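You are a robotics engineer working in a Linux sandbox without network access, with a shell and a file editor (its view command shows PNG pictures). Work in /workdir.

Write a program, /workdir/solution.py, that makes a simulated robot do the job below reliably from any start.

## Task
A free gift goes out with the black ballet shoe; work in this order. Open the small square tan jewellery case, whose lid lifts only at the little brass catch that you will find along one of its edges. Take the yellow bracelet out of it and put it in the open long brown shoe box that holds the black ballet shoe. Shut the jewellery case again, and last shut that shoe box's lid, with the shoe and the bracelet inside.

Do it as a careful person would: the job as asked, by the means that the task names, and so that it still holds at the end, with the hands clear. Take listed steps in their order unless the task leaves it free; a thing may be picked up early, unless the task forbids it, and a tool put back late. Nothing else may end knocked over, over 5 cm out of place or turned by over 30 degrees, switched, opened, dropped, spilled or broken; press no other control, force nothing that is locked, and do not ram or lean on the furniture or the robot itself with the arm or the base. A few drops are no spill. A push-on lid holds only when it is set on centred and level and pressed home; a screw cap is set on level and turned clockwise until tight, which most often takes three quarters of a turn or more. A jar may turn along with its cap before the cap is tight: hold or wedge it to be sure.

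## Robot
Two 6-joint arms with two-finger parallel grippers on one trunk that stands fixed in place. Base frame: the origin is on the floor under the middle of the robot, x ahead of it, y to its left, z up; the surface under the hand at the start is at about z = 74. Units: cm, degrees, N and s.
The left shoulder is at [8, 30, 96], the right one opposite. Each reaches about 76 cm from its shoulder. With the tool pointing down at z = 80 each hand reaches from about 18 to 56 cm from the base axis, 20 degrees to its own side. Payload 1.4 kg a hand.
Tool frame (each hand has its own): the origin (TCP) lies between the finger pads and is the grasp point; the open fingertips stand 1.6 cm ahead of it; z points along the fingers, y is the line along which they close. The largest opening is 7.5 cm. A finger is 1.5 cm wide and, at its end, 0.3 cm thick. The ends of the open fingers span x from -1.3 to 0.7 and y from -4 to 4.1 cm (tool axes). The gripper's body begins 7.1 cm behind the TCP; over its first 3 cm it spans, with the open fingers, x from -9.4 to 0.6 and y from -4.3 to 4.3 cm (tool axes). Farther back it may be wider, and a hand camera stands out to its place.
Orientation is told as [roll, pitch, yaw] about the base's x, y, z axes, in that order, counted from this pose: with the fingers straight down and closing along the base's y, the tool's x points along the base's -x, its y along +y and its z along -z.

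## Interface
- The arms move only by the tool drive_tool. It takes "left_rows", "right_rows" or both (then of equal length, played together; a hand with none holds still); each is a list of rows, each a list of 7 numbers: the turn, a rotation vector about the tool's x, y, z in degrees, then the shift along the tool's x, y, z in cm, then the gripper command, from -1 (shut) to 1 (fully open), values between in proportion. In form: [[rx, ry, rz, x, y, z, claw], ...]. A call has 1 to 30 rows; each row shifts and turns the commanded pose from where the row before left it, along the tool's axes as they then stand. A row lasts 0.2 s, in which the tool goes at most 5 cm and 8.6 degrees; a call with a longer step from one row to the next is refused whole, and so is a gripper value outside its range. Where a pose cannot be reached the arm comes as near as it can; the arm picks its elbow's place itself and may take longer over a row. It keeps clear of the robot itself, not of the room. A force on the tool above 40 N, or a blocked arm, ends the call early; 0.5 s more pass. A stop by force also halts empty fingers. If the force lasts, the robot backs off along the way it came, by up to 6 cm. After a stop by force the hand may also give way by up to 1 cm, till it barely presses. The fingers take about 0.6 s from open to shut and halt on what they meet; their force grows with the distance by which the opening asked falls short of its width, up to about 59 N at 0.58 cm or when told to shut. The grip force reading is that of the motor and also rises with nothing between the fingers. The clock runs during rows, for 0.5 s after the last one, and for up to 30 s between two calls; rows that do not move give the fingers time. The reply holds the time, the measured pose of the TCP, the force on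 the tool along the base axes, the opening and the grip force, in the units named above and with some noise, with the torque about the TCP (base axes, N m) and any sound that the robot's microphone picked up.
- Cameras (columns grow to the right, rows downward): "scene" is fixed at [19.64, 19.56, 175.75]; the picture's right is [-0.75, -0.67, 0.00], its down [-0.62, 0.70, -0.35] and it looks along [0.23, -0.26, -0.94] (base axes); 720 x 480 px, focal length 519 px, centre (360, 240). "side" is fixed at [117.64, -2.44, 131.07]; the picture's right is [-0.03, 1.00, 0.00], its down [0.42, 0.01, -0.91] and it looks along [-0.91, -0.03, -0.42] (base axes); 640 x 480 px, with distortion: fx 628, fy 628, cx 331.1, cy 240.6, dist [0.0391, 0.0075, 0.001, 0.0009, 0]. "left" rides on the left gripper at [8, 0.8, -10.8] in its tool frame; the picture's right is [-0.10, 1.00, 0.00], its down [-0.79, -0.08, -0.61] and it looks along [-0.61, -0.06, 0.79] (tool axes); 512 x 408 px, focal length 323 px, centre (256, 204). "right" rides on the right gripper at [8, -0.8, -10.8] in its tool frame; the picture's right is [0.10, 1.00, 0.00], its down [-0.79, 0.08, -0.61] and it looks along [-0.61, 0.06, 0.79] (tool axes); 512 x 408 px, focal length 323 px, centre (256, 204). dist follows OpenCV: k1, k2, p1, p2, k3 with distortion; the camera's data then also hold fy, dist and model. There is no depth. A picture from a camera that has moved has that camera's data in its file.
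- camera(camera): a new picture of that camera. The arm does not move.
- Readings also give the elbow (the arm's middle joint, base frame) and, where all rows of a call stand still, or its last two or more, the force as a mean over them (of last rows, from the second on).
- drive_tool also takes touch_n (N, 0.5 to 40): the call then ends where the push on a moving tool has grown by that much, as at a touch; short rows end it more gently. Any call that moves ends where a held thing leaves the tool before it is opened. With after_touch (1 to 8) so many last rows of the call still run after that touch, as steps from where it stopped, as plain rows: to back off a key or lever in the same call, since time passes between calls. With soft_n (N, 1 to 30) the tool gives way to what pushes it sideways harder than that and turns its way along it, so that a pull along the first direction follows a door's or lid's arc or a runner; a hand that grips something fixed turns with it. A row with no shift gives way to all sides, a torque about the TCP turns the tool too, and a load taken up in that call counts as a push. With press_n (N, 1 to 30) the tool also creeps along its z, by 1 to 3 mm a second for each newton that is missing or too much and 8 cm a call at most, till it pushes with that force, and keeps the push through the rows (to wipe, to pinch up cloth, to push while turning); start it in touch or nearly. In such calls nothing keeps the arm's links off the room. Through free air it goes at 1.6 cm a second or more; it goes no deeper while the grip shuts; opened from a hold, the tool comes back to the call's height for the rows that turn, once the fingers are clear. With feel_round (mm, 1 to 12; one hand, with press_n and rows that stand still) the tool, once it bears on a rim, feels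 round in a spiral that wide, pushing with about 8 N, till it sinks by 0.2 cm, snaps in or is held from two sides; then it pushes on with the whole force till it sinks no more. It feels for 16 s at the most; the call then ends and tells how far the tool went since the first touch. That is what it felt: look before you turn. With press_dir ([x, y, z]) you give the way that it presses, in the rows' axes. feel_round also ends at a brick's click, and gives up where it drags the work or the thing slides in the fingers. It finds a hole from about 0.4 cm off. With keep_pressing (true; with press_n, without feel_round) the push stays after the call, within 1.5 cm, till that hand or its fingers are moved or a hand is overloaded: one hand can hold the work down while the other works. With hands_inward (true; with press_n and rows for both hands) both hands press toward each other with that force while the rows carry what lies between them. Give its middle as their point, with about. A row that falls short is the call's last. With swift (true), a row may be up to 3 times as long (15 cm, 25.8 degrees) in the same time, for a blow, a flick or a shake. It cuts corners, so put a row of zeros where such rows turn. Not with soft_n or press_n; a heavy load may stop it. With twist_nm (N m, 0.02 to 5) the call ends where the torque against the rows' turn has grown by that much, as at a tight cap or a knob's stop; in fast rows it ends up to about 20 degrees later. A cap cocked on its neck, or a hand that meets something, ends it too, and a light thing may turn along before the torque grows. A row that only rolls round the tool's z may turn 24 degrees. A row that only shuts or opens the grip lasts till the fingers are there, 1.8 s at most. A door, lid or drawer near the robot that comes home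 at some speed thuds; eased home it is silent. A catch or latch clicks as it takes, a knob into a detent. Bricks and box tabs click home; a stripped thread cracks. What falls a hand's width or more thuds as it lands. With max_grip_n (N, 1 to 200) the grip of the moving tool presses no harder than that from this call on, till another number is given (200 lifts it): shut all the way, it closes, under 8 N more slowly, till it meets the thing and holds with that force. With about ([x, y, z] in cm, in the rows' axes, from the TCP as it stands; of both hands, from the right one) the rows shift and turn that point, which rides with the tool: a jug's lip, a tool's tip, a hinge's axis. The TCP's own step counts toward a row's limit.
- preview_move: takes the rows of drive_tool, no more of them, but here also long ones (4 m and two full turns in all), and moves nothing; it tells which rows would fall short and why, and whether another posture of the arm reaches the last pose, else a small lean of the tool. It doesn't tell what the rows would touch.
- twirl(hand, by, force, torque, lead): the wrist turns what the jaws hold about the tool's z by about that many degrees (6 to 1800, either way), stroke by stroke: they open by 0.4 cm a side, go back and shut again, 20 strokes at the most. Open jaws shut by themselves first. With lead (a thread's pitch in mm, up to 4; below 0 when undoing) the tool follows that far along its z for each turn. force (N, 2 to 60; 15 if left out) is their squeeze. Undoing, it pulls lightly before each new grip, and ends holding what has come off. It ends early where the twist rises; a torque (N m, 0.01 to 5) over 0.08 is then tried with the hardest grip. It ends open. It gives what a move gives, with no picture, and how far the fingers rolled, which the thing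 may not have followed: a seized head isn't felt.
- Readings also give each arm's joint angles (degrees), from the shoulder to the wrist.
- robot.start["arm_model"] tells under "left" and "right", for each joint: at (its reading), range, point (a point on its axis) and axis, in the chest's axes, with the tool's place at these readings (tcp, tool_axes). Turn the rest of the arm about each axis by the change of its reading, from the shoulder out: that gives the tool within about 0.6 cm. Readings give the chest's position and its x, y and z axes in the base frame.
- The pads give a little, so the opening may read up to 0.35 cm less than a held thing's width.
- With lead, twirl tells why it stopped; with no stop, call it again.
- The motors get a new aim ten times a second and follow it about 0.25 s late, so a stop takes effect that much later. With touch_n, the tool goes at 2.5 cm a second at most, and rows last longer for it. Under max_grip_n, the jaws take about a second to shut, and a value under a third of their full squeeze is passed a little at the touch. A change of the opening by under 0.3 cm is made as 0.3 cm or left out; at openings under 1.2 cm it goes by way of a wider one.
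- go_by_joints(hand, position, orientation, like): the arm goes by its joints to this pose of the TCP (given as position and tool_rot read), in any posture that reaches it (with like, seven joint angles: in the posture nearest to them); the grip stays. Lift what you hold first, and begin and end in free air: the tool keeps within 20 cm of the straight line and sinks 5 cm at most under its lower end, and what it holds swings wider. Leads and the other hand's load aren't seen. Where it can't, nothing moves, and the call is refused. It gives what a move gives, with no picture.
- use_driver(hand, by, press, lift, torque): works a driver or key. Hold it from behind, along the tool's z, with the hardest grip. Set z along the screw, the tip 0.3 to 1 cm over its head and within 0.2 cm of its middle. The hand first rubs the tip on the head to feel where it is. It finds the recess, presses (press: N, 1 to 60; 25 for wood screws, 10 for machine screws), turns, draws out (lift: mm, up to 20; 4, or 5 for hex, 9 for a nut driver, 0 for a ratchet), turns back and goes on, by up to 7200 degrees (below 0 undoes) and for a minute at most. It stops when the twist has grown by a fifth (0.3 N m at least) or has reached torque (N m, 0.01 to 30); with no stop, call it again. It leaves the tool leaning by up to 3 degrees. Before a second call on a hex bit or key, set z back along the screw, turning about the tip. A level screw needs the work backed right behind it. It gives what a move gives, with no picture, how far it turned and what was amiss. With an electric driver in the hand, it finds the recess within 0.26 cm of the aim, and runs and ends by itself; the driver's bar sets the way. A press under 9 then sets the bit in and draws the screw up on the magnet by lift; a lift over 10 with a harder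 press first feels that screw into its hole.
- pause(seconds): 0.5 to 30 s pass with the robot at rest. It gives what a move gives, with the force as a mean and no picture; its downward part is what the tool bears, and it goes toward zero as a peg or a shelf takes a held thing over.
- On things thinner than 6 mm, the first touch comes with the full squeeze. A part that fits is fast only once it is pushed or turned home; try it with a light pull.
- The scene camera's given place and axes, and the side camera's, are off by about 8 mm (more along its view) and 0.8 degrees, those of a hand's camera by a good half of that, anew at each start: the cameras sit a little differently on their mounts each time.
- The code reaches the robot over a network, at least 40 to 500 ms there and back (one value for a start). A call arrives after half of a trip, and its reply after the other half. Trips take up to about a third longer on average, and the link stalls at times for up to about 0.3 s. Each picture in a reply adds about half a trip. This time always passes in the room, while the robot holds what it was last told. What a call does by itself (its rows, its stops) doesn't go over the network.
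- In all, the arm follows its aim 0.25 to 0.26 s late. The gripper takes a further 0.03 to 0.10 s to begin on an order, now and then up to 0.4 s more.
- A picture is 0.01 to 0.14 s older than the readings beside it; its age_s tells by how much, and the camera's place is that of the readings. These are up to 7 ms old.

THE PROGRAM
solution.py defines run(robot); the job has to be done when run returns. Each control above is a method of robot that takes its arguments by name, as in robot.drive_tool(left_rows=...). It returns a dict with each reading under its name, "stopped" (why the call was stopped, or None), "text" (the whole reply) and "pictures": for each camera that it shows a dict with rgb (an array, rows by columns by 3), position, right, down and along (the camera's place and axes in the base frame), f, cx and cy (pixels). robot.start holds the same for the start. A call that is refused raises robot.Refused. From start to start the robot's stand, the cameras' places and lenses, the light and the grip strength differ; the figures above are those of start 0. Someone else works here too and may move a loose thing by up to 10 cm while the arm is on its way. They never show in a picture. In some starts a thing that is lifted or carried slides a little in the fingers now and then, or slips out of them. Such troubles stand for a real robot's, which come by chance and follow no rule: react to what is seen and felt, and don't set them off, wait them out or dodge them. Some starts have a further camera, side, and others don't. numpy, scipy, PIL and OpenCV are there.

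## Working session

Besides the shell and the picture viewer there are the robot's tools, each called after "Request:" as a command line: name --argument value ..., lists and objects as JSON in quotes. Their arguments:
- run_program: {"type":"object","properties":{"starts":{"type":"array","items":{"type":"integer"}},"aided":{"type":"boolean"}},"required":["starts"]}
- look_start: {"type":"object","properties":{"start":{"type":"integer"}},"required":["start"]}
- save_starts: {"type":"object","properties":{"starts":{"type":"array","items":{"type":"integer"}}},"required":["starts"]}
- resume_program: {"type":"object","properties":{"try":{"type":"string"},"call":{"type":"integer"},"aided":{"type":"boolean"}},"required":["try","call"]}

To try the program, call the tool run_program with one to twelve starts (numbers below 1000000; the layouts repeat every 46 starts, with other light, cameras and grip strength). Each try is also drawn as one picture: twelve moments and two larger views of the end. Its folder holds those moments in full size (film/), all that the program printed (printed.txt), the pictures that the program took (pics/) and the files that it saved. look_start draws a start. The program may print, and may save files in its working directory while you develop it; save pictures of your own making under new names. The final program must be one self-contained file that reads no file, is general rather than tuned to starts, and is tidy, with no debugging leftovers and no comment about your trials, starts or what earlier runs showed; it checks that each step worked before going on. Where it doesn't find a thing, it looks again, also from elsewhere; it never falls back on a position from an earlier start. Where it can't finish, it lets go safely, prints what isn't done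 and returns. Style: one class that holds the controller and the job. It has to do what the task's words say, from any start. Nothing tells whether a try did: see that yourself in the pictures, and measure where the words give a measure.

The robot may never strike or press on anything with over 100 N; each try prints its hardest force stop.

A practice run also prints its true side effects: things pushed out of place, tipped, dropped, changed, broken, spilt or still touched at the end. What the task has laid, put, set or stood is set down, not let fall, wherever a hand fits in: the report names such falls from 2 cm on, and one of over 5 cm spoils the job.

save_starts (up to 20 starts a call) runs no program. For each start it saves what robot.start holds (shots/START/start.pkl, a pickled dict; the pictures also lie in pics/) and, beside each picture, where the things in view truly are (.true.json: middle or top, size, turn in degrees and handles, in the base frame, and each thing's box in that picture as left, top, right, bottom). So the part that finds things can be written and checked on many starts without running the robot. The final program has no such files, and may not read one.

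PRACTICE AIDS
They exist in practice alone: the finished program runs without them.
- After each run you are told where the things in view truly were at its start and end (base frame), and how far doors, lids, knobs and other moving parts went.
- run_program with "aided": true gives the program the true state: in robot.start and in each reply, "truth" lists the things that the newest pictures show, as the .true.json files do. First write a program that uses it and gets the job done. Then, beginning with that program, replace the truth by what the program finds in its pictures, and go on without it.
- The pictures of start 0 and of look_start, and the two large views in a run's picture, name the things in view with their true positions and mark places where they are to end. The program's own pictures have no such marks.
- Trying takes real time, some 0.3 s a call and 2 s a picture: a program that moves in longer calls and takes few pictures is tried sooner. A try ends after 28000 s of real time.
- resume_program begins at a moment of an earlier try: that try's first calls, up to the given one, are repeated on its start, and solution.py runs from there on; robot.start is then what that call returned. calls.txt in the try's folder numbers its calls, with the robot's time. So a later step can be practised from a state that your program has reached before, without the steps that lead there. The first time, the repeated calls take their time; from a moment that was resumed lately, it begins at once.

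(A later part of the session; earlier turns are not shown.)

```bash
cd /workdir/dev; cat p_head.py p_motion.py
```

```text
"""Moves the bracelet from the jewellery case into the shoe box and shuts both.

The right hand works the case; it passes the bracelet to the left hand, which works
the shoe box. Units are cm, degrees and N.

Case and shoe box are both hinged boxes. The state of one is [x, y, z, yaw, lid]: the
middle of its underside, its turn about the vertical and the lid's angle. In its own
frame x runs along the hinge, y from the lid's free edge to the hinge, and z up.
"""
import itertools
from collections import namedtuple

import cv2
import numpy as np
from scipy.ndimage import gaussian_filter, map_coordinates
from scipy.optimize import least_squares

X, Y, Z = np.eye(3)
TABLE_Z = 74.0
CLEAR_Z = TABLE_Z + 23
SIDE = {"left": 1, "right": -1}
ATTEMPTS = 6

CASE_HALF, CASE_RIM, CASE_LID = 5.0, 2.8, 1.45
CASE_HINGE = np.array([0.0, CASE_HALF, CASE_RIM])
CASE_FLOOR, CASE_WALL = 0.4, 0.3
# Lid angles as seen: shut, raised enough to push on, and wide open.
CASE_SHUT, CASE_RAISED, CASE_OPEN = 4.5, 25.0, 85.0
CATCH = np.array([0.0, -5.42, 3.4])
CATCH_WIDTH = 2.55

BOX_HALF_LENGTH, BOX_HALF_WIDTH, BOX_RIM = 14.7, 6.4, 10.2
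BOX_HINGE = np.array([0.0, 6.45, 10.3])
BOX_WALL, BOX_LID_WIDTH, BOX_LID_OPEN = 0.3, 13.1, 120.0

SHOE_HALF_SIZE = (11.5, 3.2)
RING_RADIUS, RING_WALL = 3.05, 0.8
# The least and most that shut fingers read with the bracelet between them.
RING_GRIP = (0.35, 1.25)
# Where the left hand holds the bracelet's middle, in its tool frame.
RING_IN_LEFT = np.array([-0.3, 0.0, RING_RADIUS - 0.4])

OPEN, PICK_OPENING = 7.5, 2.7
FINGERTIP = np.array([0.1, 0.0, 1.55])
# One finger's outline as its hand camera sees it, from the pad's far edge round the tip
# (tool axes, y counted outward from the pad), and the samples taken on each stretch.
FINGER = np.array([[-4.57, 0.19, -3.21], [-1.56, -0.03, -0.07], [-0.42, 0.0, 1.46],
                   [0.59, 0.02, 1.52], [0.62, 0.26, 1.6], [0.68, 0.76, -1.24],
                   [0.75, 2.17, -4.77]])
FINGER_SAMPLES = (14, 8, 5, 2, 14, 14)
# Balls (middle in the tool frame, radius) that cover a hand behind its fingers.
HAND_BALLS = np.array([[-1.5, -2.2, -8.5, 3], [-1.5, 2.2, -8.5, 3], [-7, -2.2, -8.5, 3],
                       [-7, 2.2, -8.5, 3], [8, 0, -11.5, 3.2], [3.5, 0, -12, 3],
                       [-4.4, 0, -14, 5], [-4.4, 0, -20, 5], [-4.4, 0, -26, 5]])
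# The right hand camera's nominal place and axes (right, down, along) in the tool frame.
CAMERA_PLACE = np.array([8.0, -0.8, -10.8])
CAMERA_AXES = np.array([[0.0974, 0.9953, 0.0], [-0.787, 0.077, -0.6122],
                        [-0.6093, 0.0597, 0.7907]])
# The tint of grey things that the colour rules expect.
GREY = np.array([1.06, 1.0, 0.94])
ROWS_PER_CALL = 30
# How far friction makes each joint trail its command; the third joint is fixed.
JOINT_LAG = np.array([0.15, 0.7, 0.0, 0.38, 0.28, 0.3, 0.25])
JOINT_MARGIN = np.array([3.0, 3.0, 0.0, 26.0, 6.0, 3.0, 3.0])
MOTION_WEIGHTS = np.array([1, 1, 1, 0.35, 0.35, 0.35])

Fit = namedtuple("Fit", "x share support")


def require(condition, trouble):
    if not condition:
        raise RuntimeError(trouble)


def least_first(*angles):
    """All combinations of these angles, ordered by their sum."""
    return sorted(itertools.product(*angles), key=sum)


def unit(v):
    return v / np.linalg.norm(v, axis=-1, keepdims=True)


def turn(vector):
    """Rotation matrix of a rotation vector."""
    return cv2.Rodrigues(np.radians(np.asarray(vector, float)))[0]


def turn_vector(matrix):
    return np.degrees(cv2.Rodrigues(matrix)[0].ravel())


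def attitude(yaw, pitch=0.0, roll=0.0):
    """Tool axes as columns; a negative pitch points the fingers toward the heading."""
    return turn(Z * yaw) @ turn(Y * pitch) @ turn(X * roll) @ np.diag([-1.0, 1.0, -1.0])


def motion(start, end):
    """Shift and rotation vector from one pose (place, axes) to another."""
    return np.r_[end[0] - start[0], turn_vector(end[1] @ start[1].T)]


def displaced(pose, by):
    return pose[0] + by[:3], turn(by[3:]) @ pose[1]


def joint_change(jacobian, by):
    """The change of the joints that moves the tool by this much, damped near singular postures."""
    weighted = jacobian * MOTION_WEIGHTS[:, None]
    return weighted.T @ np.linalg.solve(weighted @ weighted.T + 0.0012 * np.eye(6), by * MOTION_WEIGHTS)


def heading(vector):
    return np.degrees(np.arctan2(vector[1], vector[0]))


def wrap(angle):
    return (angle + 180.0) % 360.0 - 180.0


def away(state):
    """The heading along a box's hinge that points away from the robot."""
    return (state[3] + 90) % 180 - 90


def placed(state, points):
    """Points of a hinged box's own frame in the base frame."""
    return np.asarray(points) @ turn(Z * state[3]).T + state[:3]


def local(state, points):
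    return (np.asarray(points) - state[:3]) @ turn(Z * state[3])


def swung(points, hinge, angle):
    """Points of a shut lid, once it is opened by the angle."""
    return (np.asarray(points) - hinge) @ turn(-X * angle).T + hinge


def chamfered(low, high, bevel=0.12):
    corners = []
    for upper in itertools.product((False, True), repeat=3):
        corner, inward = np.where(upper, high, low), np.where(upper, -bevel, bevel)
        corners += [corner + inward * (1 - axis) for axis in np.eye(3)]
    return np.array(corners)


def along(start, end, count):
    """Evenly spread points on a line, and the line's direction at each."""
    start, end = np.asarray(start, float), np.asarray(end, float)
    share = (np.arange(count)[:, None] + 0.5) / count
    return start + share * (end - start), np.tile(unit(end - start), (count, 1))


def finger_outlines(opening):
    """Points on the outlines of both fingers, and their directions, in the tool frame."""
    stretches = []
    for side in (-1, 1):
        outline = FINGER * [1, side, 1] + Y * side * opening / 2
        for start, end, count in zip(outline, outline[1:], FINGER_SAMPLES):
            stretches.append(along(*(start, end)[::side], count))
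    return [np.concatenate(part) for part in zip(*stretches)]


def beyond_block(points, low, high):
    """How far points lie outside a block; negative inside it."""
    return np.maximum(low - points, points - high).max(-1)


def project(view, points):
    seen = (np.asarray(points) - view["place"]) @ view["axes"].T
    return view["centre"] + view["f"] * seen[..., :2] / np.maximum(seen[..., 2:], 1e-3)


def project_edge(view, points, ahead):
    """Pixels of edge points, and the normals there, given a point a little ahead of each."""
    pixels = project(view, points)
    tangents = unit(project(view, ahead) - pixels + 1e-12)
    return pixels, tangents[:, ::-1] * [1, -1]


def sample(image, pixels, outside=0.0):
    return map_coordinates(image, [pixels[..., 1], pixels[..., 0]], order=1, cval=outside)


def is_free(view, pixels):
    """Whether pixels lie in the picture and off the camera's own gripper."""
    return sample(view["free"], pixels) > 0.9


def region(view, corners):
    """Mask of the free pixels that a convex shape in the room covers."""
    mask = np.zeros_like(view["free"])
    cv2.fillConvexPoly(mask, cv2.convexHull(project(view, corners).round().astype(np.int32)), 1)
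    return mask * view["free"] > 0


def plan_view(view, image, middle, half, step, outside=0.0):
    """An image redrawn on the level plane through the middle; rows run along x."""
    ticks = np.arange(-half, half + step / 2, step)
    points = middle + ticks[:, None, None] * X + ticks[None, :, None] * Y
    pixels = project(view, points)
    values = np.where(is_free(view, pixels), sample(image, pixels), outside)
    return values.astype(np.float32), points


def best_matches(view, image, middle, half, size, yaws, count):
    """Likeliest places and turns of a level rectangle that is high in an image from 0 to 1."""
    step = 0.5
    values, points = plan_view(view, image, middle, half, step, 0.5)
    ticks = np.arange(-16, 16.1, step)
    grid = ticks[:, None, None] * X[:2] + ticks[None, :, None] * Y[:2]
    scores = []
    for yaw in yaws:
        beyond = (np.abs(grid @ turn(Z * yaw)[:2, :2]) - size).max(2)
        inside, around = beyond < -0.6, np.abs(beyond - 1.7) < 1.1
        scores.append(cv2.filter2D(values, -1, inside / inside.sum() - around / around.sum()))
    scores, found = np.array(scores), []
    while len(found) < count and scores.max() > 0.35:
        k, i, j = np.unravel_index(scores.argmax(), scores.shape)
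        found.append((points[i, j], yaws[k]))
        scores[:, np.linalg.norm(points - points[i, j], axis=2) < 6] = 0
    return found


def colour_gains(rgb):
    """Gains that take a camera's colour cast out, judged by the commonest grey in a picture."""
    pixels = rgb[::4, ::4].reshape(-1, 3) + 1.0
    tints, cast = np.vstack([pixels / pixels.mean(1, keepdims=True), GREY]), GREY
    for radius in (0.2, 0.12, 0.08, 0.08):
        distance = np.linalg.norm(tints - cast, axis=1)
        cast = np.median(tints[distance <= max(radius, distance.min())], 0)
    return np.clip(GREY / cast, 0.9, 1.1)


def brown_image(view):
    """From 0 on grey, black and white to 1 on brown card, lit or shaded."""
    red, blue = view["rgb"][..., 0], view["rgb"][..., 2]
    return np.clip(((red - blue) / (red + blue + 25) - 0.08) / 0.3, 0, 1)


def tan_image(view):
    """High on tan leather, even in glaring light, and low on grey."""
    return view["rgb"][..., 0] - 0.7 * view["rgb"][..., 2]


def gold_image(view):
    """From 0 to 1: how yellow, rather than tan or grey, each pixel is."""
    red, green, blue = np.moveaxis(view["rgb"], 2, 0)
    yellow = (green - blue - 0.9 * np.abs(red - green)) / (green + 40)
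    return np.clip((yellow - 0.12) / 0.18, 0, 1)


def ring_image(view):
    """An image in which the bracelet stands out as a ridge, on lining, table or card."""
    return (gold_image(view) + (view["rgb"][..., 1] - view["rgb"][..., 2]) / 50) / 2


def nearest_peaks(response, offsets):
    """Offset and height of the highest peak in each row of a response."""
    rows = np.arange(len(response))
    top = response.argmax(1).clip(1, len(offsets) - 2)
    before, peak, after = (response[rows, top + k] for k in (-1, 0, 1))
    shift = 0.5 * (before - after) / np.minimum(before - 2 * peak + after, -1e-9)
    return offsets[top] + np.clip(shift, -1, 1) * (offsets[1] - offsets[0]), peak


def step_response(image, floor):
    """Response to an image falling along the normal; 1 means a clear edge."""
    def respond(pixels, normals):
        return (sample(image, pixels - normals) - sample(image, pixels + normals)) / floor
    return respond


def explore(view, drawn, respond, guess, sigma):
    """A rough fit from afar, by a random search that narrows round its best trials."""
    random = np.random.default_rng()
    trials = guess + sigma * random.standard_normal((4000, len(guess)))
    middle = guess
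    for _ in range(12):
        pixels, normals = drawn(middle)
        slopes = np.array([(drawn(middle + step)[0] - pixels) / step.sum() for step in np.diag(sigma / 10)])
        moved = pixels + np.tensordot(trials - middle, slopes, 1)
        score = (respond(moved, normals).clip(0, 1) * is_free(view, moved)).sum(-1)
        best = trials[np.argsort((((trials - guess) / sigma) ** 2).sum(1) - score)[:80]]
        first, second, third = best[random.integers(len(best), size=(3, 1200))]
        trials = np.r_[best, first + random.uniform(0, 0.7, (1200, 1)) * (second - third)]
        middle = best[0]
    return middle


def align(view, edges, respond, guess, sigma, reaches, start=None):
    """Fits a model's edges to a picture.

    edges(x) picks the samples that show at the parameters x, and returns a function that
    gives their pixels and normals for any parameters. Returns the fitted parameters, the
    share of the samples that lie on an edge of the picture, and a score for ranking fits.
    """
    guess = np.asarray(guess, float)
    x = guess if start is None else start
    for reach in reaches:
        drawn = edges(x)
        pixels, normals = drawn(x)
        free = is_free(view, pixels)
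        if free.sum() < 20:
            return Fit(x, 0.0, 0)
        offsets = np.arange(-reach, reach + 0.1, 0.5)
        lines = pixels + offsets[:, None, None] * normals
        response = (respond(lines, normals) * is_free(view, lines)).T
        offset, height = nearest_peaks(response * (1 - 0.3 * (offsets / reach) ** 2), offsets)
        goal = pixels + offset[:, None] * normals
        weight = np.clip(2 * height - 0.6, 0, 1) * free
        scale = max(reach / 6, 0.6)

        def misses(trial):
            return ((drawn(trial)[0] - goal) * normals).sum(1)

        def residuals(trial):
            damped = misses(trial) / scale
            damped *= np.sqrt(np.log1p(damped ** 2 + 1e-9) / (damped ** 2 + 1e-9))
            return np.r_[damped * weight, 2 * (trial - guess) / sigma]

        x = least_squares(residuals, x, x_scale=sigma, max_nfev=15).x
    hits = ((np.abs(misses(x)) < 1.5) & (weight > 0.3)).sum()
    return Fit(x, hits / free.sum(), hits - (free.sum() - hits) / 4)


class GiftPacker:
    """Controller and job. A step that can't be finished raises RuntimeError."""

    def __init__(self, robot):
        self.robot = robot
        self.state = robot.start
        self.chest = np.array(robot.start["chest position"], float)
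        self.model = robot.start["arm_model"]
        # Per hand: the turn from its attitude as read to the true one, how far the command is
        # ahead of each joint, the commanded opening, and the camera's offset on its mount.
        self.skew = {hand: np.eye(3) for hand in self.model}
        self.lead = {hand: np.zeros(7) for hand in self.model}
        self.opening = {hand: OPEN for hand in self.model}
        self.mount = {hand: Fit(np.zeros(6), 0.6, 0) for hand in self.model}
        self.gains = {}
        # The states of case and shoe box, and the bracelet's place to be in the box's frame.
        self.case = self.box = self.gap = None

    # ---------------------------------------------------------------- arms

    def pose(self, hand):
        roll, pitch, yaw = self.state[hand + "_tool_rot"]
        return (np.array(self.state[hand + "_position"], float),
                self.skew[hand] @ attitude(yaw, pitch, roll))

    def width(self, hand):
        return self.state[hand + "_gripper_width"]

    def joints(self, hand):
        return np.array(self.state[hand + "_joint angles"], float)

    def forward(self, hand, joints):
        """Tool pose at these joint angles, and each joint's point and axis."""
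        arm = self.model[hand]
        axes, shift, points, lines = np.eye(3), self.chest, [], []
        for angle, at, point, axis in zip(joints, arm["at"], arm["point"], arm["axis"]):
            points.append(axes @ point + shift)
            lines.append(axes @ axis)
            axes = axes @ turn(np.array(axis) * (angle - at))
            shift = points[-1] - axes @ point
        tool = self.skew[hand] @ axes @ np.array(arm["tool_axes"]).T
        return axes @ arm["tcp"] + shift, tool, np.array(points), np.array(lines)

    def jacobian(self, hand, joints):
        """The tool's shift and turn for each degree of each joint."""
        tip, _, points, lines = self.forward(hand, joints)
        return np.c_[np.radians(np.cross(lines, tip - points)), lines].T * (JOINT_LAG > 0)

    def solve(self, hand, place, axes):
        """Joint angles for a tool pose, clear of the limits and of a straight elbow, or None."""
        arm = self.model[hand]
        low, high = np.array(arm["range"], float).T + [JOINT_MARGIN, -JOINT_MARGIN]
        swing = heading(place - self.chest - arm["point"][0]) * arm["axis"][0][2]
        joints = np.array([swing, 35.0, 0.0, 90.0, 30.0, 90.0, 0.0])
        for _ in range(60):
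            miss = motion(self.forward(hand, joints)[:2], (place, axes))
            if np.linalg.norm(miss * MOTION_WEIGHTS) < 0.1:
                return joints
            change = joint_change(self.jacobian(hand, joints), miss)
            joints = np.clip(joints + change * min(1, 25 / np.abs(change).max()), low, high)
        return None

    def choose(self, hand, choices, poses, purpose):
        """The first of the choices for which the hand reaches all of poses(choice)."""
        for choice in choices:
            if all(self.solve(hand, *pose) is not None for pose in poses(choice)):
                return choice
        raise RuntimeError(f"the {hand} hand can't reach far enough to {purpose}")

    def move(self, hand, path, opening=None, step=2.5, wait=0, **options):
        """Drives a hand from where it is through poses, then waits for that many rows.

        The command runs ahead of each joint by what friction makes that joint lag.
        """
        if opening is not None:
            self.opening[hand] = opening
        claw = 2 * self.opening[hand] / OPEN - 1
        pose, joints, lead, rows = self.pose(hand), self.joints(hand), self.lead[hand], []
        command = displaced(pose, self.jacobian(hand, joints) @ lead)
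        for goal in path:
            whole = motion(pose, goal)
            count = int(max(np.linalg.norm(whole[:3]) / step, np.linalg.norm(whole[3:]) / 5.5)) + 1
            for _ in range(count):
                jacobian = self.jacobian(hand, joints)
                change = joint_change(jacobian, whole / count)
                pose, joints = displaced(pose, whole / count), joints + change
                lead = np.clip(lead + 3 * change, -JOINT_LAG, JOINT_LAG)
                before, command = command, displaced(pose, jacobian @ lead)
                shift, spin = motion(before, command).reshape(2, 3)
                rows.append([*(spin @ before[1]), *(self.skew[hand] @ shift @ before[1]), claw])
        rows += [[0, 0, 0, 0, 0, 0, claw]] * wait
        self.lead[hand] = np.zeros(7)
        for first in range(0, len(rows), ROWS_PER_CALL):
            batch = np.array(rows[first:first + ROWS_PER_CALL], float).tolist()
            self.state = self.robot.drive_tool(**{hand + "_rows": batch}, **options)
            require(not self.state["stopped"], self.state["stopped"])
        self.lead[hand] = lead

    def shift(self, hand, offset, **options):
        place, axes = self.pose(hand)
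        self.move(hand, [(place + offset, axes)], **options)

    def travel(self, hand, place, axes, opening=None):
        """A long move through free air, evenly in the joints, so that no limit is met."""
        start, end = self.joints(hand), self.solve(hand, place, axes)
        path = []
        if end is not None:
            count = int(np.abs(end - start).max() / 5) + 1
            path = [self.forward(hand, start + (end - start) * k / count)[:2] for k in range(1, count)]
        self.move(hand, path + [(place, axes)], opening, step=3.0)

    def arrive(self, hand, place, axes, within=0.15, **options):
        """Moves to a pose and works off what is left."""
        for _ in range(4):
            self.move(hand, [(place, axes)], **options)
            miss = np.linalg.norm(self.pose(hand)[0] - place)
            if not within < miss < 2:
                break
        require(miss < 1, f"the {hand} hand didn't get to its place")

    def press_down(self, hand, force, rows):
        """Lets a hand sink till it bears on something with this force."""
        self.move(hand, [], wait=rows, press_n=force, press_dir=(-Z @ self.pose(hand)[1]).tolist())

    def withdraw(self, hand):
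        """Draws a hand back along its fingers, to above the things on the table."""
        place, axes = self.pose(hand)
        self.shift(hand, -axes[:, 2] * np.clip((CLEAR_Z - place[2]) / max(-axes[2, 2], 0.1), 5, 22))

    def park(self):
        """Takes both hands up and to their own sides."""
        rest = {hand: np.array([30.0, 32.0 * side, CLEAR_Z + 11]) for hand, side in SIDE.items()}
        hands = [hand for hand in rest if np.linalg.norm(self.pose(hand)[0] - rest[hand]) > 3]
        for hand in hands:
            self.withdraw(hand)
        for hand in hands:
            self.travel(hand, rest[hand], attitude(0, -25))

    def clearance(self, pose, in_case=False):
        """How far a hand at this pose stays off the table, the case and the shoe box."""
        fingers = finger_outlines(PICK_OPENING)[0]
        points = pose[0] + np.r_[fingers, HAND_BALLS[:, :3]] @ pose[1].T
        case, box = local(self.case, points), local(self.box, points)
        case_top = np.array([CASE_HALF, CASE_HALF, CASE_RIM])
        box_top = np.array([BOX_HALF_LENGTH, BOX_HALF_WIDTH, BOX_RIM])
        past_wall = np.abs(case[:, :2]).max(1) - CASE_HALF
        gaps = np.min([
            np.maximum(-past_wall - CASE_WALL if in_case else past_wall, case[:, 2] - CASE_RIM),
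            beyond_block(swung(case, CASE_HINGE, -self.case[4]), case_top * [-1, -1, 1], case_top + Z * CASE_LID),
            beyond_block(box, -box_top, box_top),
            beyond_block(swung(box, BOX_HINGE, -self.box[4]), box_top * [-1, -1, 1] - Z * 2, box_top + 0.5)], 0)
        balls = np.minimum(gaps, points[:, 2] - TABLE_Z)[len(fingers):] - HAND_BALLS[:, 3]
        return min(gaps[:len(fingers)].min(), balls.min())

    def grip(self, hand, force):
        """Shuts the fingers and returns their opening."""
        self.move(hand, [], opening=0.0, wait=7, max_grip_n=force)
        return self.width(hand)

    def holds(self, hand):
        """Whether the shut fingers have the bracelet's wall between them."""
        return self.opening[hand] == 0 and RING_GRIP[0] < self.width(hand) < RING_GRIP[1]

    def spread(self, hand, opening):
        self.move(hand, [], opening=opening, wait=4)

    # ---------------------------------------------------------------- cameras

    @staticmethod
    def mounted(hand, offset):
        """Place and axes of a hand's camera in the tool frame."""
        mirror = np.array([1, 1 if hand == "right" else -1, 1])
        axes = CAMERA_AXES * mirror * np.array([[mirror[1]], [1], [1]])
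        return {"place": CAMERA_PLACE * mirror + offset[:3], "axes": axes @ turn(offset[3:]).T}

    def view(self, camera):
        """A new picture, with the camera's calibrated pose and a mask of its own gripper."""
        picture = self.robot.camera(camera=camera)["pictures"][camera]
        rgb, focal = np.asarray(picture["rgb"]), picture["f"]
        if np.any(picture.get("dist", 0)):
            lens = np.array([[focal, 0, picture["cx"]], [0, picture.get("fy", focal), picture["cy"]], [0, 0, 1]])
            plain = np.array([[focal, 0, picture["cx"]], [0, focal, picture["cy"]], [0, 0, 1]])
            rgb = cv2.undistort(rgb, lens, np.asarray(picture["dist"], float), None, plain)
        if camera not in self.gains:
            self.gains[camera] = colour_gains(rgb)
        view = {"rgb": cv2.GaussianBlur((rgb * self.gains[camera]).astype(np.float32), (0, 0), 0.7), "f": focal,
                "centre": np.array([picture["cx"], picture["cy"]]) - 0.5,
                "free": np.ones(rgb.shape[:2], np.float32),
                "place": np.array(picture["position"], float),
                "axes": np.array([picture[k] for k in ("right", "down", "along")], float)}
        if camera in self.model:
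            if self.mount[camera].share < 0.9 and self.opening[camera] == OPEN:
                self.mount[camera] = max(self.mount[camera], self.calibrate(camera, view), key=lambda fit: fit.share)
            view.update(self.mounted(camera, self.mount[camera].x))
            self.mask_gripper(view, self.width(camera))
            place, axes = self.pose(camera)
            view.update(place=place + axes @ view["place"], axes=view["axes"] @ axes.T, tool=place)
        return view

    @staticmethod
    def mask_gripper(view, opening):
        outline = np.r_[[[-7.0, 0.2, -6.0]], FINGER, [[0.75, 3.2, -7.1], [0.75, 0.0, -8.5]]]
        shapes = [outline * [1, side, 1] + Y * side * opening / 2 for side in (-1, 1)]
        shapes.append([[0.6, -12, -6.2], [0.6, 12, -6.2], [0.6, 12, -12], [0.6, -12, -12]])
        for shape in shapes:
            corners = project(view, shape).round().astype(np.int32)
            cv2.fillPoly(view["free"], [corners], 0)
            cv2.polylines(view["free"], [corners], True, 0, 7)

    def calibrate(self, hand, view):
        """Fits how a hand's camera sits on its mount to the outline of the fingers."""
        view = dict(view, **self.mounted(hand, np.zeros(6)))
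        points, tangents = finger_outlines(self.width(hand))

        def drawn(offset):
            return project_edge(dict(view, **self.mounted(hand, offset)), points, points + 0.01 * tangents)

        dark = -np.log(view["rgb"].sum(2) + 40)
        slope_v, slope_u = np.gradient(gaussian_filter(dark, 1.3))
        normals = drawn(np.zeros(6))[1]
        seen = (points - view["place"]) @ view["axes"].T
        ticks = np.arange(-1.6, 1.61, 0.08)
        best, guess = -np.inf, None
        for depth in np.arange(-2.4, 2.41, 0.15):
            u, v = ((view["centre"][k] + view["f"] * (seen[:, k] - ticks[:, None]) / (seen[:, 2] - depth))
                    .round().astype(int).clip(0, dark.shape[1 - k] - 1) for k in (0, 1))
            fall = -slope_u[v[None], u[:, None]] * normals[:, 0] - slope_v[v[None], u[:, None]] * normals[:, 1]
            score = fall.clip(-0.02, 0.06).mean(2)
            if score.max() > best:
                i, j = np.unravel_index(score.argmax(), score.shape)
                best, guess = score.max(), np.r_[np.array([ticks[i], ticks[j], depth]) @ view["axes"], 0, 0, 0]
        return align(view, lambda _: drawn, step_response(dark, 0.1), guess,
                     np.array([1, 1, 1, 0.6, 0.6, 0.6]), (5, 3, 2))

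    def look_at(self, hand, target, yaw, distance):
        """Points a hand's camera at a place, just past the fingertips, and takes a view."""
        camera = self.mounted(hand, self.mount[hand].x)
        spot = camera["place"] + distance * unit(np.array([0, -0.2, 1]) @ camera["axes"])

        def pose(angles):
            lean, pitch, twist = angles
            axes = turn(Y * -lean) @ attitude(yaw - np.sign(yaw) * twist, -pitch)
            return target - axes @ spot, axes

        best = self.choose(hand, least_first(range(0, 41, 10), range(0, 31, 10), (0, 25, 50)),
                           lambda angles: [pose(angles)], "take a look")
        self.travel(hand, *pose(best), opening=None if self.holds(hand) else OPEN)
        return self.view(hand)

    def survey(self, hand, yaw):
        """Views of a hand's side of the table from one place after another.

        Each comes with the middle and the half width of the patch to search in it.
        """
        middle = np.array([48.0, 15.0 * SIDE[hand], TABLE_Z])
        yield self.view("scene"), middle, 36
        self.park()
        yield self.view("scene"), middle, 36
        for offset in ([0, 0, 0], [0, -14, 0], [0, 16, 0], [12, 0, 0]):
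            patch = middle + np.multiply(offset, [1, SIDE[hand], 1])
            yield self.look_at(hand, patch, yaw, 48), patch, 20

    @staticmethod
    def tilted(view, tilt):
        """The view of a hand that is turned a little about its grasp point."""
        if "tool" not in view:
            return view
        axes = turn(tilt)
        return dict(view, place=view["tool"] + axes @ (view["place"] - view["tool"]), axes=view["axes"] @ axes.T)
```

```bash
cd /workdir/dev; cat p_case_vis.py; cat p_dev.py; cat p_exp.py; cat /tmp/e.py; cat pl.sh; cat /tmp/m.py
```

```text
    # ---------------------------------------------------------------- seeing the case

    def fit_case(self, view, guess, sigma, reaches):
        """Fits the case's outline. The parameters are its state and the hand's tilt about x and y."""
        half = np.array([CASE_HALF, CASE_HALF, 0])
        base = chamfered(-half, half + Z * CASE_RIM)
        lid = chamfered(Z * CASE_RIM - half, half + Z * (CASE_RIM + CASE_LID))

        def world(x, points, on_lid):
            return placed(x, np.where(on_lid, swung(points, CASE_HINGE, x[4]), points))

        def edges(x):
            seen = self.tilted(view, [*x[5:], 0])
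            pixels = [project(seen, world(x, part, part is lid)).astype(np.float32) for part in (base, lid)]
            hulls = [cv2.convexHull(part, returnPoints=False)[:, 0] for part in pixels]
            samples = [(base[0], X, False)]
            for k, part in enumerate((base, lid)):
                other = pixels[1 - k][hulls[1 - k]]
                for a, b in zip(hulls[k], np.roll(hulls[k], -1)):
                    count = int(min(np.linalg.norm(pixels[k][a] - pixels[k][b]), 300) / 4)
                    if count < 2:
                        continue
                    points, tangents = along(part[a], part[b], count)
                    for point, tangent, pixel in zip(points, tangents, project(seen, world(x, points, k == 1))):
                        if cv2.pointPolygonTest(other, tuple(pixel), True) < 0.7:
                            samples.append((point, tangent, k == 1))
            points, tangents, on_lid = (np.array(part) for part in zip(*samples))
            return lambda trial: project_edge(self.tilted(view, [*trial[5:], 0]),
                                              world(trial, points, on_lid[:, None]),
                                              world(trial, points + 0.01 * tangents, on_lid[:, None]))

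        tan = tan_image(view)
        x, share, support = align(view, edges, step_response(tan, 20), np.r_[guess, 0, 0], np.array(sigma), reaches)
        # The base of an open case has the outline of a shut one, so the tan area covered counts too.
        seen = self.tilted(view, [*x[5:], 0])
        covered = region(seen, world(x, base, False)) | region(seen, world(x, lid, True))
        return Fit(x, share, support + np.clip((tan[covered] - 48) / 15, -1, 1).sum() / 100)

    def search_case(self, view, middle, half):
        """A fit of the case, or None. The yaw of a shut one is still open to quarter turns."""
        top = Z * (CASE_RIM + CASE_LID)
        tan = np.maximum(np.clip((tan_image(view) - 40) / 60, 0, 1), brown_image(view))
        depth, reaches = (2, (16, 10, 6, 3, 3)) if "tool" in view else (0.3, (7, 4, 2))
        shapes = [(0, 0)]
        if self.case is not None:
            shapes += itertools.product(range(0, 360, 90), (45, 95))
        for place, yaw in best_matches(view, tan, middle + top, half, CASE_HALF, np.arange(-45, 45, 7.5), 3):
            if np.any(np.abs(local(self.box, place)[:2]) > 17):
                best = max((self.fit_case(view, [*(place - top), yaw + quarter, lid],
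                                          [3, 3, depth, 10, 15 if lid else 0.01, 4, 4], reaches)
                            for quarter, lid in shapes), key=lambda fit: fit.support * (fit.x[4] > -5))
                if best.share > 0.6:
                    return best
        return None

    @staticmethod
    def catch_side(view, case):
        """The case's yaw with the catch where its own frame has it, or None if that isn't plain."""
        contrasts = []
        for quarter in range(4):
            state = case + [0, 0, 0, 90 * quarter, 0]
            colours = []
            for middle in (0, -2.3, 2.3):
                patch = [CATCH + [middle + a, b, 0.15] for a in np.linspace(-0.6, 0.6, 5) for b in (-0.2, 0)]
                pixels = project(view, placed(state, patch))
                pixels = pixels[is_free(view, pixels)]
                if len(pixels):
                    colours.append([sample(plane, pixels).mean() for plane in np.moveaxis(view["rgb"], 2, 0)])
            colours = np.array(colours)
            contrasts.append(np.linalg.norm(colours[1:] - colours[0], axis=1).min() if len(colours) == 3 else 0)
        second, best = np.argsort(contrasts)[-2:]
        if contrasts[best] > max(30, 2 * contrasts[second]):
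            return wrap(case[3] + 90 * best)
        return None

    def adopt(self, hand, fit):
        """Takes over the hand's tilt from a fit and returns the state in it."""
        self.skew[hand] = turn([*fit.x[5:], 0]) @ self.skew[hand]
        return fit.x[:5]

    def track_case(self, view, lids, slack=1.0):
        """Updates the case from a right hand view, trying these lid angles; tells whether it fitted."""
        sigma = [slack, slack, 0.7 * slack, 3 * slack, 15 if max(lids) > 1 else 0.01, 1.5, 1.5]
        reaches = [reach for reach in (20, 12, 6, 3, 3) if reach <= 20 * slack]
        fits = [self.fit_case(view, [*self.case[:4], lid], sigma, reaches) for lid in lids]
        best = max(fits, key=lambda fit: fit.support * (fit.x[4] > -5))
        if best.share > 0.6:
            self.case[:] = self.adopt("right", best)
        return best.share > 0.6

    # ---------------------------------------------------------------- seeing the bracelet

    @staticmethod
    def ring_points(count=72):
        angles = np.linspace(0, 2 * np.pi, count, endpoint=False)
        return RING_RADIUS * np.c_[np.cos(angles), np.sin(angles), 0 * angles]

    def search_ring(self, view, middle, half):
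        """The middle of a bracelet that lies flat near this place, at its height; or None."""
        step = 0.15 if half < 12 else 0.3
        plan, points = plan_view(view, ring_image(view), middle, half + 5, step, np.nan)
        ridges = []
        for point in self.ring_points(36)[:, :2] / step:
            inside, wall, outside = (np.roll(plan, -np.round(point * k).astype(int), (0, 1)) for k in (0.72, 1, 1.28))
            ridges.append(np.clip((wall - np.maximum(inside, outside)) / 0.15, 0, 1))
        share = np.nansum(ridges, 0) / np.maximum(np.isfinite(ridges).sum(0), 30)
        share[np.abs(points - middle).max(2) > half] = 0
        best = np.unravel_index(share.argmax(), share.shape)
        return points[best] if share[best] > 0.62 else None

    def fit_ring(self, view, middle, axes, sigma):
        """Refines the bracelet's middle and axes (z is its normal); also gives the share of it seen."""
        ring = self.ring_points() @ axes.T
        pixel = np.linalg.norm(middle - view["place"]) / view["f"]
        gold = gaussian_filter(ring_image(view), 0.25 * RING_WALL / pixel)

        def drawn(x):
            points = middle + x[:3] + ring @ turn(axes[:, :2] @ x[3:]).T
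            pixels = project(view, points)
            tangents = unit(np.roll(pixels, 1, 0) - np.roll(pixels, -1, 0))
            return pixels, tangents[:, ::-1] * [1, -1]

        def respond(pixels, normals):
            across = normals * 0.8 * RING_WALL / pixel
            return (2 * sample(gold, pixels) - sample(gold, pixels - across) - sample(gold, pixels + across)) / 0.6

        x, share, _ = align(view, lambda _: drawn, respond, np.zeros(5), np.array(sigma),
                            [reach / pixel for reach in (1.2, 0.7, 0.5)])
        return middle + x[:3], turn(axes[:, :2] @ x[3:]) @ axes, share

    def fit_offered_ring(self, before, view, middle, axes):
        """Like fit_ring, for a bracelet that is seen edge-on and wasn't yet there in the view before."""
        sway = np.ones((3, 3), np.uint8)
        change = np.maximum(view["rgb"] - cv2.dilate(before["rgb"], sway), cv2.erode(before["rgb"], sway) - view["rgb"])
        changed = np.clip(change.max(2) / 12 - 1, 0, 1)
        glint = np.clip((view["rgb"][..., 1] - 150) / 40, 0, 1)
        shape = changed * np.clip(2 * brown_image(view), glint, 1)
        angles = np.radians(np.arange(0, 360, 30))[:, None, None]
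        wall = self.ring_points() / RING_RADIUS * np.cos(angles) + Z * np.sin(angles)
        tube = (self.ring_points() + wall * RING_WALL / 2).reshape(-1, 3) @ axes.T
        sight = unit(middle - view["place"])
        across = unit(np.cross(sight, axes[:, 2]))
        shifts = np.array([across, np.cross(sight, across), sight])

        def world(x, points):
            return middle + x[:3] @ shifts + points @ turn(axes[:, :2] @ x[3:]).T

        def edges(x):
            hull = cv2.convexHull(project(view, world(x, tube)).astype(np.float32), returnPoints=False)[:, 0]
            starts, ends = tube[hull], tube[np.roll(hull, -1)]
            return lambda trial: project_edge(view, world(trial, (starts + ends) / 2), world(trial, ends))

        guess, sigma = np.zeros(5), np.array([1.5, 1.5, 2, 8, 8])
        rough = explore(view, edges(guess), step_response(gaussian_filter(shape, 2.5), 0.15), guess, sigma)
        x, share, _ = align(view, edges, step_response(shape, 0.4), guess, sigma, (12, 8, 4, 3), rough)
        return world(x, np.zeros(3)), turn(axes[:, :2] @ x[3:]) @ axes, share



import pickle, sys, os, traceback
np.set_printoptions(precision=2, suppress=True, linewidth=200)


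class Spy:
    def __init__(s, robot):
        s.r, s.start, s.Refused, s.truth, s.n = robot, robot.start, robot.Refused, robot.start.get("truth"), 0

    def __getattr__(s, name):
        def call(**kw):
            out = getattr(s.r, name)(**kw)
            s.n += 1
            s.last = out
            if out.get("truth"):
                s.truth = out["truth"]
            if name != "camera":
                extra = [x[:150] for x in out["text"].split("\n") if not x.startswith(("left_", "right_", "time", "chest", "stops so far")) and "joints allow" not in x]
                if extra:
                    print("    TEXT", extra)
            return out
        return call


class Dev(GiftPacker):
    hooks = []

    def __init__(s, robot):
        super().__init__(Spy(robot))
        s.k = 0
        s.insettle = False
        s.stack = []
        s.count = {}

    def event(s, what):
        """hooks: (step, what, nth time, function)"""
        key = (s.stack[-1] if s.stack else "", what)
        s.count[key] = s.count.get(key, 0) + 1
        for step, w, n, f in s.hooks:
            if (step, w) == key and n == s.count[key]:
                print("!! HOOK", key, n)
                s.stack.append("hook")
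                try:
                    f(s)
                finally:
                    s.stack.pop()

    def arrive(s, hand, place, axes, *a, **kw):
        s.event("arrive")
        s.insettle = True
        n = s.robot.n
        try:
            super().arrive(hand, place, axes, *a, **kw)
        finally:
            s.insettle = False
            print(f"  #{s.robot.n} arrive {hand[0]} x{s.robot.n - n}", s.pose(hand)[0], "err", s.pose(hand)[0] - place, "w", s.width(hand))

    def move(s, hand, path, *a, **kw):
        if not s.insettle:
            s.event("move")
        goal = path[-1] if len(path) else s.pose(hand)
        try:
            super().move(hand, path, *a, **kw)
        finally:
            e = motion(goal, s.pose(hand))
            if not s.insettle or np.linalg.norm(e[:3]) > 0.45:
                print(f"  #{s.robot.n} t{s.state['time']} {'PRESS ' if 'press_n' in kw else ''}{hand[0]}", s.pose(hand)[0].round(1), "err", e[:3].round(1), round(np.linalg.norm(e[3:]), 1),
                      "F", np.round(s.state[hand + "_ft_force"]), "w", s.width(hand), s.state[hand + "_grasp_force"], s.state["stopped"] or "", s.joints(hand).round(1) if s.insettle else "")

    def view(s, camera):
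        s.event("view")
        v = super().view(camera)
        s.k += 1
        d = dict(v, rgb=np.asarray(s.robot.last["pictures"][camera]["rgb"]), gains=s.gains[camera], gap=s.gap, free=v["free"].astype(np.uint8), camera=camera,
                 truth=s.robot.last.get("truth"), case=None if s.case is None else s.case.copy(), step=list(s.stack),
                 box=None if s.box is None else s.box.copy(), poses={h: s.pose(h) for h in s.model}, skew=dict(s.skew))
        pickle.dump(d, open(f"v{s.k:02d}_{camera}.pkl", "wb"))
        tr = [(t["name"].replace("jewelry ", "").replace("long shoe ", ""), t["centre"], t.get("now", t.get("tilt")), t.get("yaw"))
              for t in s.robot.last.get("truth") or [] if t["name"].startswith(("jewelry", "brac", "long")) and "centre" in t]
        print(f" VIEW {s.k} #{s.robot.n} {camera}", tr)
        return v

    def attempt(s, action):
        def wrapped():
            try:
                action()
            except (RuntimeError, s.robot.Refused) as e:
                print(f"t{s.state['time']} {action.__name__}: {str(e)[:90]}", file=sys.real)
                raise
        return super().attempt(wrapped)


def logged(name):
    def method(s, *a, **kw):
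        if name in STEPS:
            print("==", name)
            s.stack.append(name)
            s.args = a
        s.event(name)
        try:
            out = getattr(GiftPacker, name)(*(a if isinstance(GiftPacker.__dict__[name], staticmethod) else (s, *a)), **kw)
        finally:
            if name in STEPS:
                s.stack.pop()
        if name not in STEPS or out is not None:
            print("  ->", name, str(out).replace("\n", ""))
        return out
    method.__name__ = name
    return method


STEPS = ("find_case", "check_case", "lift_by_catch", "push_case_open", "pick_bracelet", "hand_over", "find_box", "set_down", "shut_case",
         "shut_box", "push_shut", "find_on_table", "check_box", "bracelet_in_box", "lay_down", "back_off", "park", "open_case", "move_bracelet")
for n in STEPS + ("calibrate", "fit_case", "catch_side", "track_case", "track_box", "search_ring", "fit_box", "widest_gap", "choose",
                  "fit_ring", "measure_held", "fit_offered_ring", "shows_gold", "shows_shoe"):
    setattr(Dev, n, logged(n))


def run(robot):
    sys.real, sys.stdout = sys.stdout, open("log.txt", "w")
    g = Dev(robot)
    start = STARTS.get(tuple(np.round(robot.start["pictures"]["scene"]["position"], 1)))
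    g.hooks = SCENES.get(start, ALL)
    try:
        g.work()
    except Exception:
        traceback.print_exc(file=sys.stdout)
        print("CRASHED", traceback.format_exc().splitlines()[-1], file=sys.real)
    sys.stdout.close(); sys.stdout = sys.real
    print(open("log.txt").read().splitlines()[-1][:100])


def slip(hand):
    def f(s):
        s.move(hand, [], opening=3.5, wait=4)
        s.move(hand, [], opening=0.0, wait=6)
    return f


def fool(what, *by):
    def f(s):
        if s.stack[-2] == "pick_bracelet":
            s.args[0][:2] += by[:2]
        getattr(s, what)[:len(by)] += by
    return f


def peek(hand):
    def f(s):
        keep = s.case.copy(), s.box.copy(), dict(s.skew)
        v = s.view(hand)
        ok = s.track_case(v, [s.case[4]]) if hand == "right" else s.track_box(v, 1.0)
        print("PEEK", hand, ok, (s.case - keep[0]) if hand == "right" else s.box - keep[1])
        s.case, s.box, s.skew = keep
    return f


ALL = []
SCENES = {}
STARTS = {(19.6, 19.6, 175.8): 0, (17.8, 10.9, 175.0): 1, (72.2, 6.2, 173.2): 2, (30.6, 2.7, 176.9): 3, (20.1, 18.5, 176.2): 4, (28.7, -4.6, 177.2): 5, (70.0, -2.4, 210.9): 6, (71.7, -0.7, 171.7): 7, (40.4, 25.0, 177.2): 8, (35.7, 7.1, 177.4): 9, (62.4, 9.9, 176.2): 10, (26.8, 4.5, 176.3): 11, (13.0, 13.7, 175.0): 12, (23.8, -5.1, 176.7): 13, (67.6, -1.6, 211.5): 14, (24.5, 12.0, 175.0): 15, (37.8, 30.9, 175.2): 16, (7.9, 7.5, 172.2): 17, (62.2, 0.9, 177.0): 18, (23.1, 1.4, 175.7): 19, (12.8, 16.2, 174.2): 20, (7.3, -4.5, 172.3): 21, (62.2, 18.5, 174.5): 22, (32.9, 0.3, 177.1): 23, (16.5, 19.4, 174.7): 24, (62.6, 17.0, 171.4): 25, (71.2, 13.6, 172.6): 26, (10.1, -7.9, 171.1): 27, (31.9, -9.9, 179.9): 28, (18.2, -5.2, 175.5): 29, (26.6, 0.3, 178.1): 30, (27.1, 2.8, 176.4): 31, (23.6, -6.3, 176.4): 32, (69.1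, 18.0, 172.4): 33, (16.2, 10.5, 173.0): 34, (60.6, 18.8, 175.0): 35, (13.4, -4.6, 172.7): 36, (38.0, 7.3, 177.4): 37, (25.4, -4.3, 176.1): 38, (14.2, 5.7, 173.0): 39, (18.4, -4.2, 174.2): 40, (22.5, 20.8, 172.4): 41, (28.0, -9.8, 176.1): 42, (19.0, 11.6, 174.0): 43, (22.7, -1.2, 175.5): 44, (14.5, 14.9, 171.5): 45}


class Exp(Dev):
    def tru(s):
        t = {x["name"]: x for x in s.robot.truth if "centre" in x}
        return np.array(t["jewelry case"]["centre"][:2]), t["jewelry case lid"]["now"]

    def push(s, pitch, s0, s1, side, da=3.0):
        down = unit(FINGER[1] - FINGER[0]) * [1, 0, 1]
        lid = s.case[4]; last = lid + 22

        def touch(leans, angle, offset=(0, 0, 0)):
            axes = s.facing_case(leans, pitch)
            edge = swung([side, -CASE_HALF, CASE_RIM], CASE_HINGE, angle)
            return placed(s.case, edge + offset) - axes @ ([-1.5, 0, 0] - down * (s0 + s1 * (angle - lid) / 45)), axes

        def poses(leans):
            return [touch(leans, lid, [0, -5, 3]), touch(leans, 98), touch(leans, 97, [0, -5, 3])]

        leans = s.choose("right", least_first(range(0, 41, 5), range(0, 51, 10)), poses, "open the jewellery case")
        s.grip("right", 200)
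        s.travel("right", *touch(leans, lid, [0, -5, 3]))
        s.move("right", [touch(leans, lid, [0, -2, -0.7 if s1 <= 0 else 0])])
        s.move("right", [touch(leans, angle) for angle in np.arange(lid, last + 1, da)], step=0.7 * da / 3)
        s.move("right", [touch(leans, last, [0, -5, 3])])

    def reset(s, to):
        state, hinge, edge = s.case, CASE_HINGE, np.array([0, -CASE_HALF, CASE_RIM + CASE_LID])
        tilt = turn(turn(Z * state[3]) @ X * 15)
        top, contact = swung(edge, hinge, state[4]), edge + Y * 2

        def pose(lean, point):
            axes = tilt @ attitude(away(state), -lean)
            return placed(state, point) - axes @ FINGERTIP, axes
        approach = [top + [0, -2, 4], top + [0, 4, 3.5], swung(contact, hinge, state[4]) + [0, 3, 0.5]]
        lean = s.choose("right", range(10, 51, 5), lambda lean: [pose(lean, point) for point in approach + [contact]], "x")
        s.grip("right", 200)
        s.travel("right", *pose(lean, approach[0]))
        s.move("right", [pose(lean, point) for point in approach[1:]], step=1.5)
        arc = [swung(contact, hinge, angle) for angle in np.arange(state[4], to, -3)]
        s.move("right", [pose(lean, point) for point in arc], step=0.7)
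        s.move("right", [pose(lean, arc[-1] + [0, 2, 8])])

    def back(s, by):
        tilt = turn(turn(Z * s.case[3]) @ X * -20)

        def pose(lean, y, z):
            axes = tilt @ attitude(away(s.case), -lean)
            return placed(s.case, [0, CASE_HALF + y, z]) - axes @ FINGERTIP, axes
        lean = s.choose("right", range(10, 51, 5), lambda lean: [pose(lean, 3, 14), pose(lean, 2, 1.5)], "x")
        s.grip("right", 200)
        s.travel("right", *pose(lean, -3, 17))
        s.move("right", [pose(lean, 3, 14), pose(lean, 2, 1.8)], step=1.5)
        s.move("right", [pose(lean, 0.4 - by, 1.8)], step=0.6)
        s.move("right", [pose(lean, 2 - by, 3), pose(lean, 3 - by, 15)], step=1.5)

    def work(s):
        out = open("exp.txt", "w")
        s.find_box(); s.check_case(); home = s.tru()[0]
        s.lift_by_catch(); s.check_case()
        for to, *v in TRIALS:
            if s.case[4] > to + 4:
                a = s.tru(); s.reset(to); s.check_case(); b = s.tru()
            if s.tru()[0][1] - home[1] > 6:
                break
            a = s.tru(); s.push(*v); s.check_case(); b = s.tru()
            print(v, "lid", a[1], b[1], "slide", (b[0] - a[0]).round(1), file=out, flush=True)
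        print("end")


Dev0, Dev = Dev, Exp
R = np.random.default_rng()
TRIALS = [(int(R.uniform(46, 62)), p, round(R.uniform(-1.4, 0.8), 1), 0, round(R.uniform(-0.9, 0.9), 1)) for _ in range(20) for p in (68, 55)]
import re,glob,sys,numpy as np
for f in sorted(glob.glob(f'/workdir/runs/{int(sys.argv[1]):03d}_*/exp.txt')):
    A=np.array([[float(x) for x in re.findall(r'-?\d+\.?\d*',l)] for l in open(f)])
    for p in np.unique(A[:,0]):
        B=A[A[:,0]==p]; d=np.hypot(B[:,6],B[:,7])
        print(f[14:27],p,len(B),'lid0',B[:,4].min(),B[:,4].max(),'gain',(B[:,5]-B[:,4]).min().round(),(B[:,5]-B[:,4]).max().round(),'slid>0.15:',B[d>0.15][:,[1,3,4,5,7]].tolist())
#!/bin/bash
# compact log of a run
sed -E "s/np\.(float64|int64)//g; s/array//g; s/ +/ /g; s/Fit\(x=//; s/share=\((0\.[0-9]{2})[0-9]*\)/sh \1/; s/support=//; s/\('box( lid)?', \[[^]]*\], (120\.0, None|0, -96\.0)\),? ?//g; s/[(),']//g" /workdir/runs/$(printf %03d $1)_start${2:-*}/log.txt | cut -c1-220
import cv2,glob,sys,numpy as np
ims=[]
for d in sorted(glob.glob(f'/workdir/runs/{int(sys.argv[1]):03d}_start*')):
    f=sorted(glob.glob(d+'/pics/*_left.png'))[-3]
    im=cv2.imread(f)[0:260,130:430].copy(); cv2.putText(im,d.split('start')[1],(4,20),0,.7,(0,255,0),2); ims.append(im)
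while len(ims)%4: ims.append(ims[0]*0)
cv2.imwrite('/tmp/o.png',np.vstack([np.hstack(ims[i:i+4]) for i in range(0,len(ims),4)]))
```

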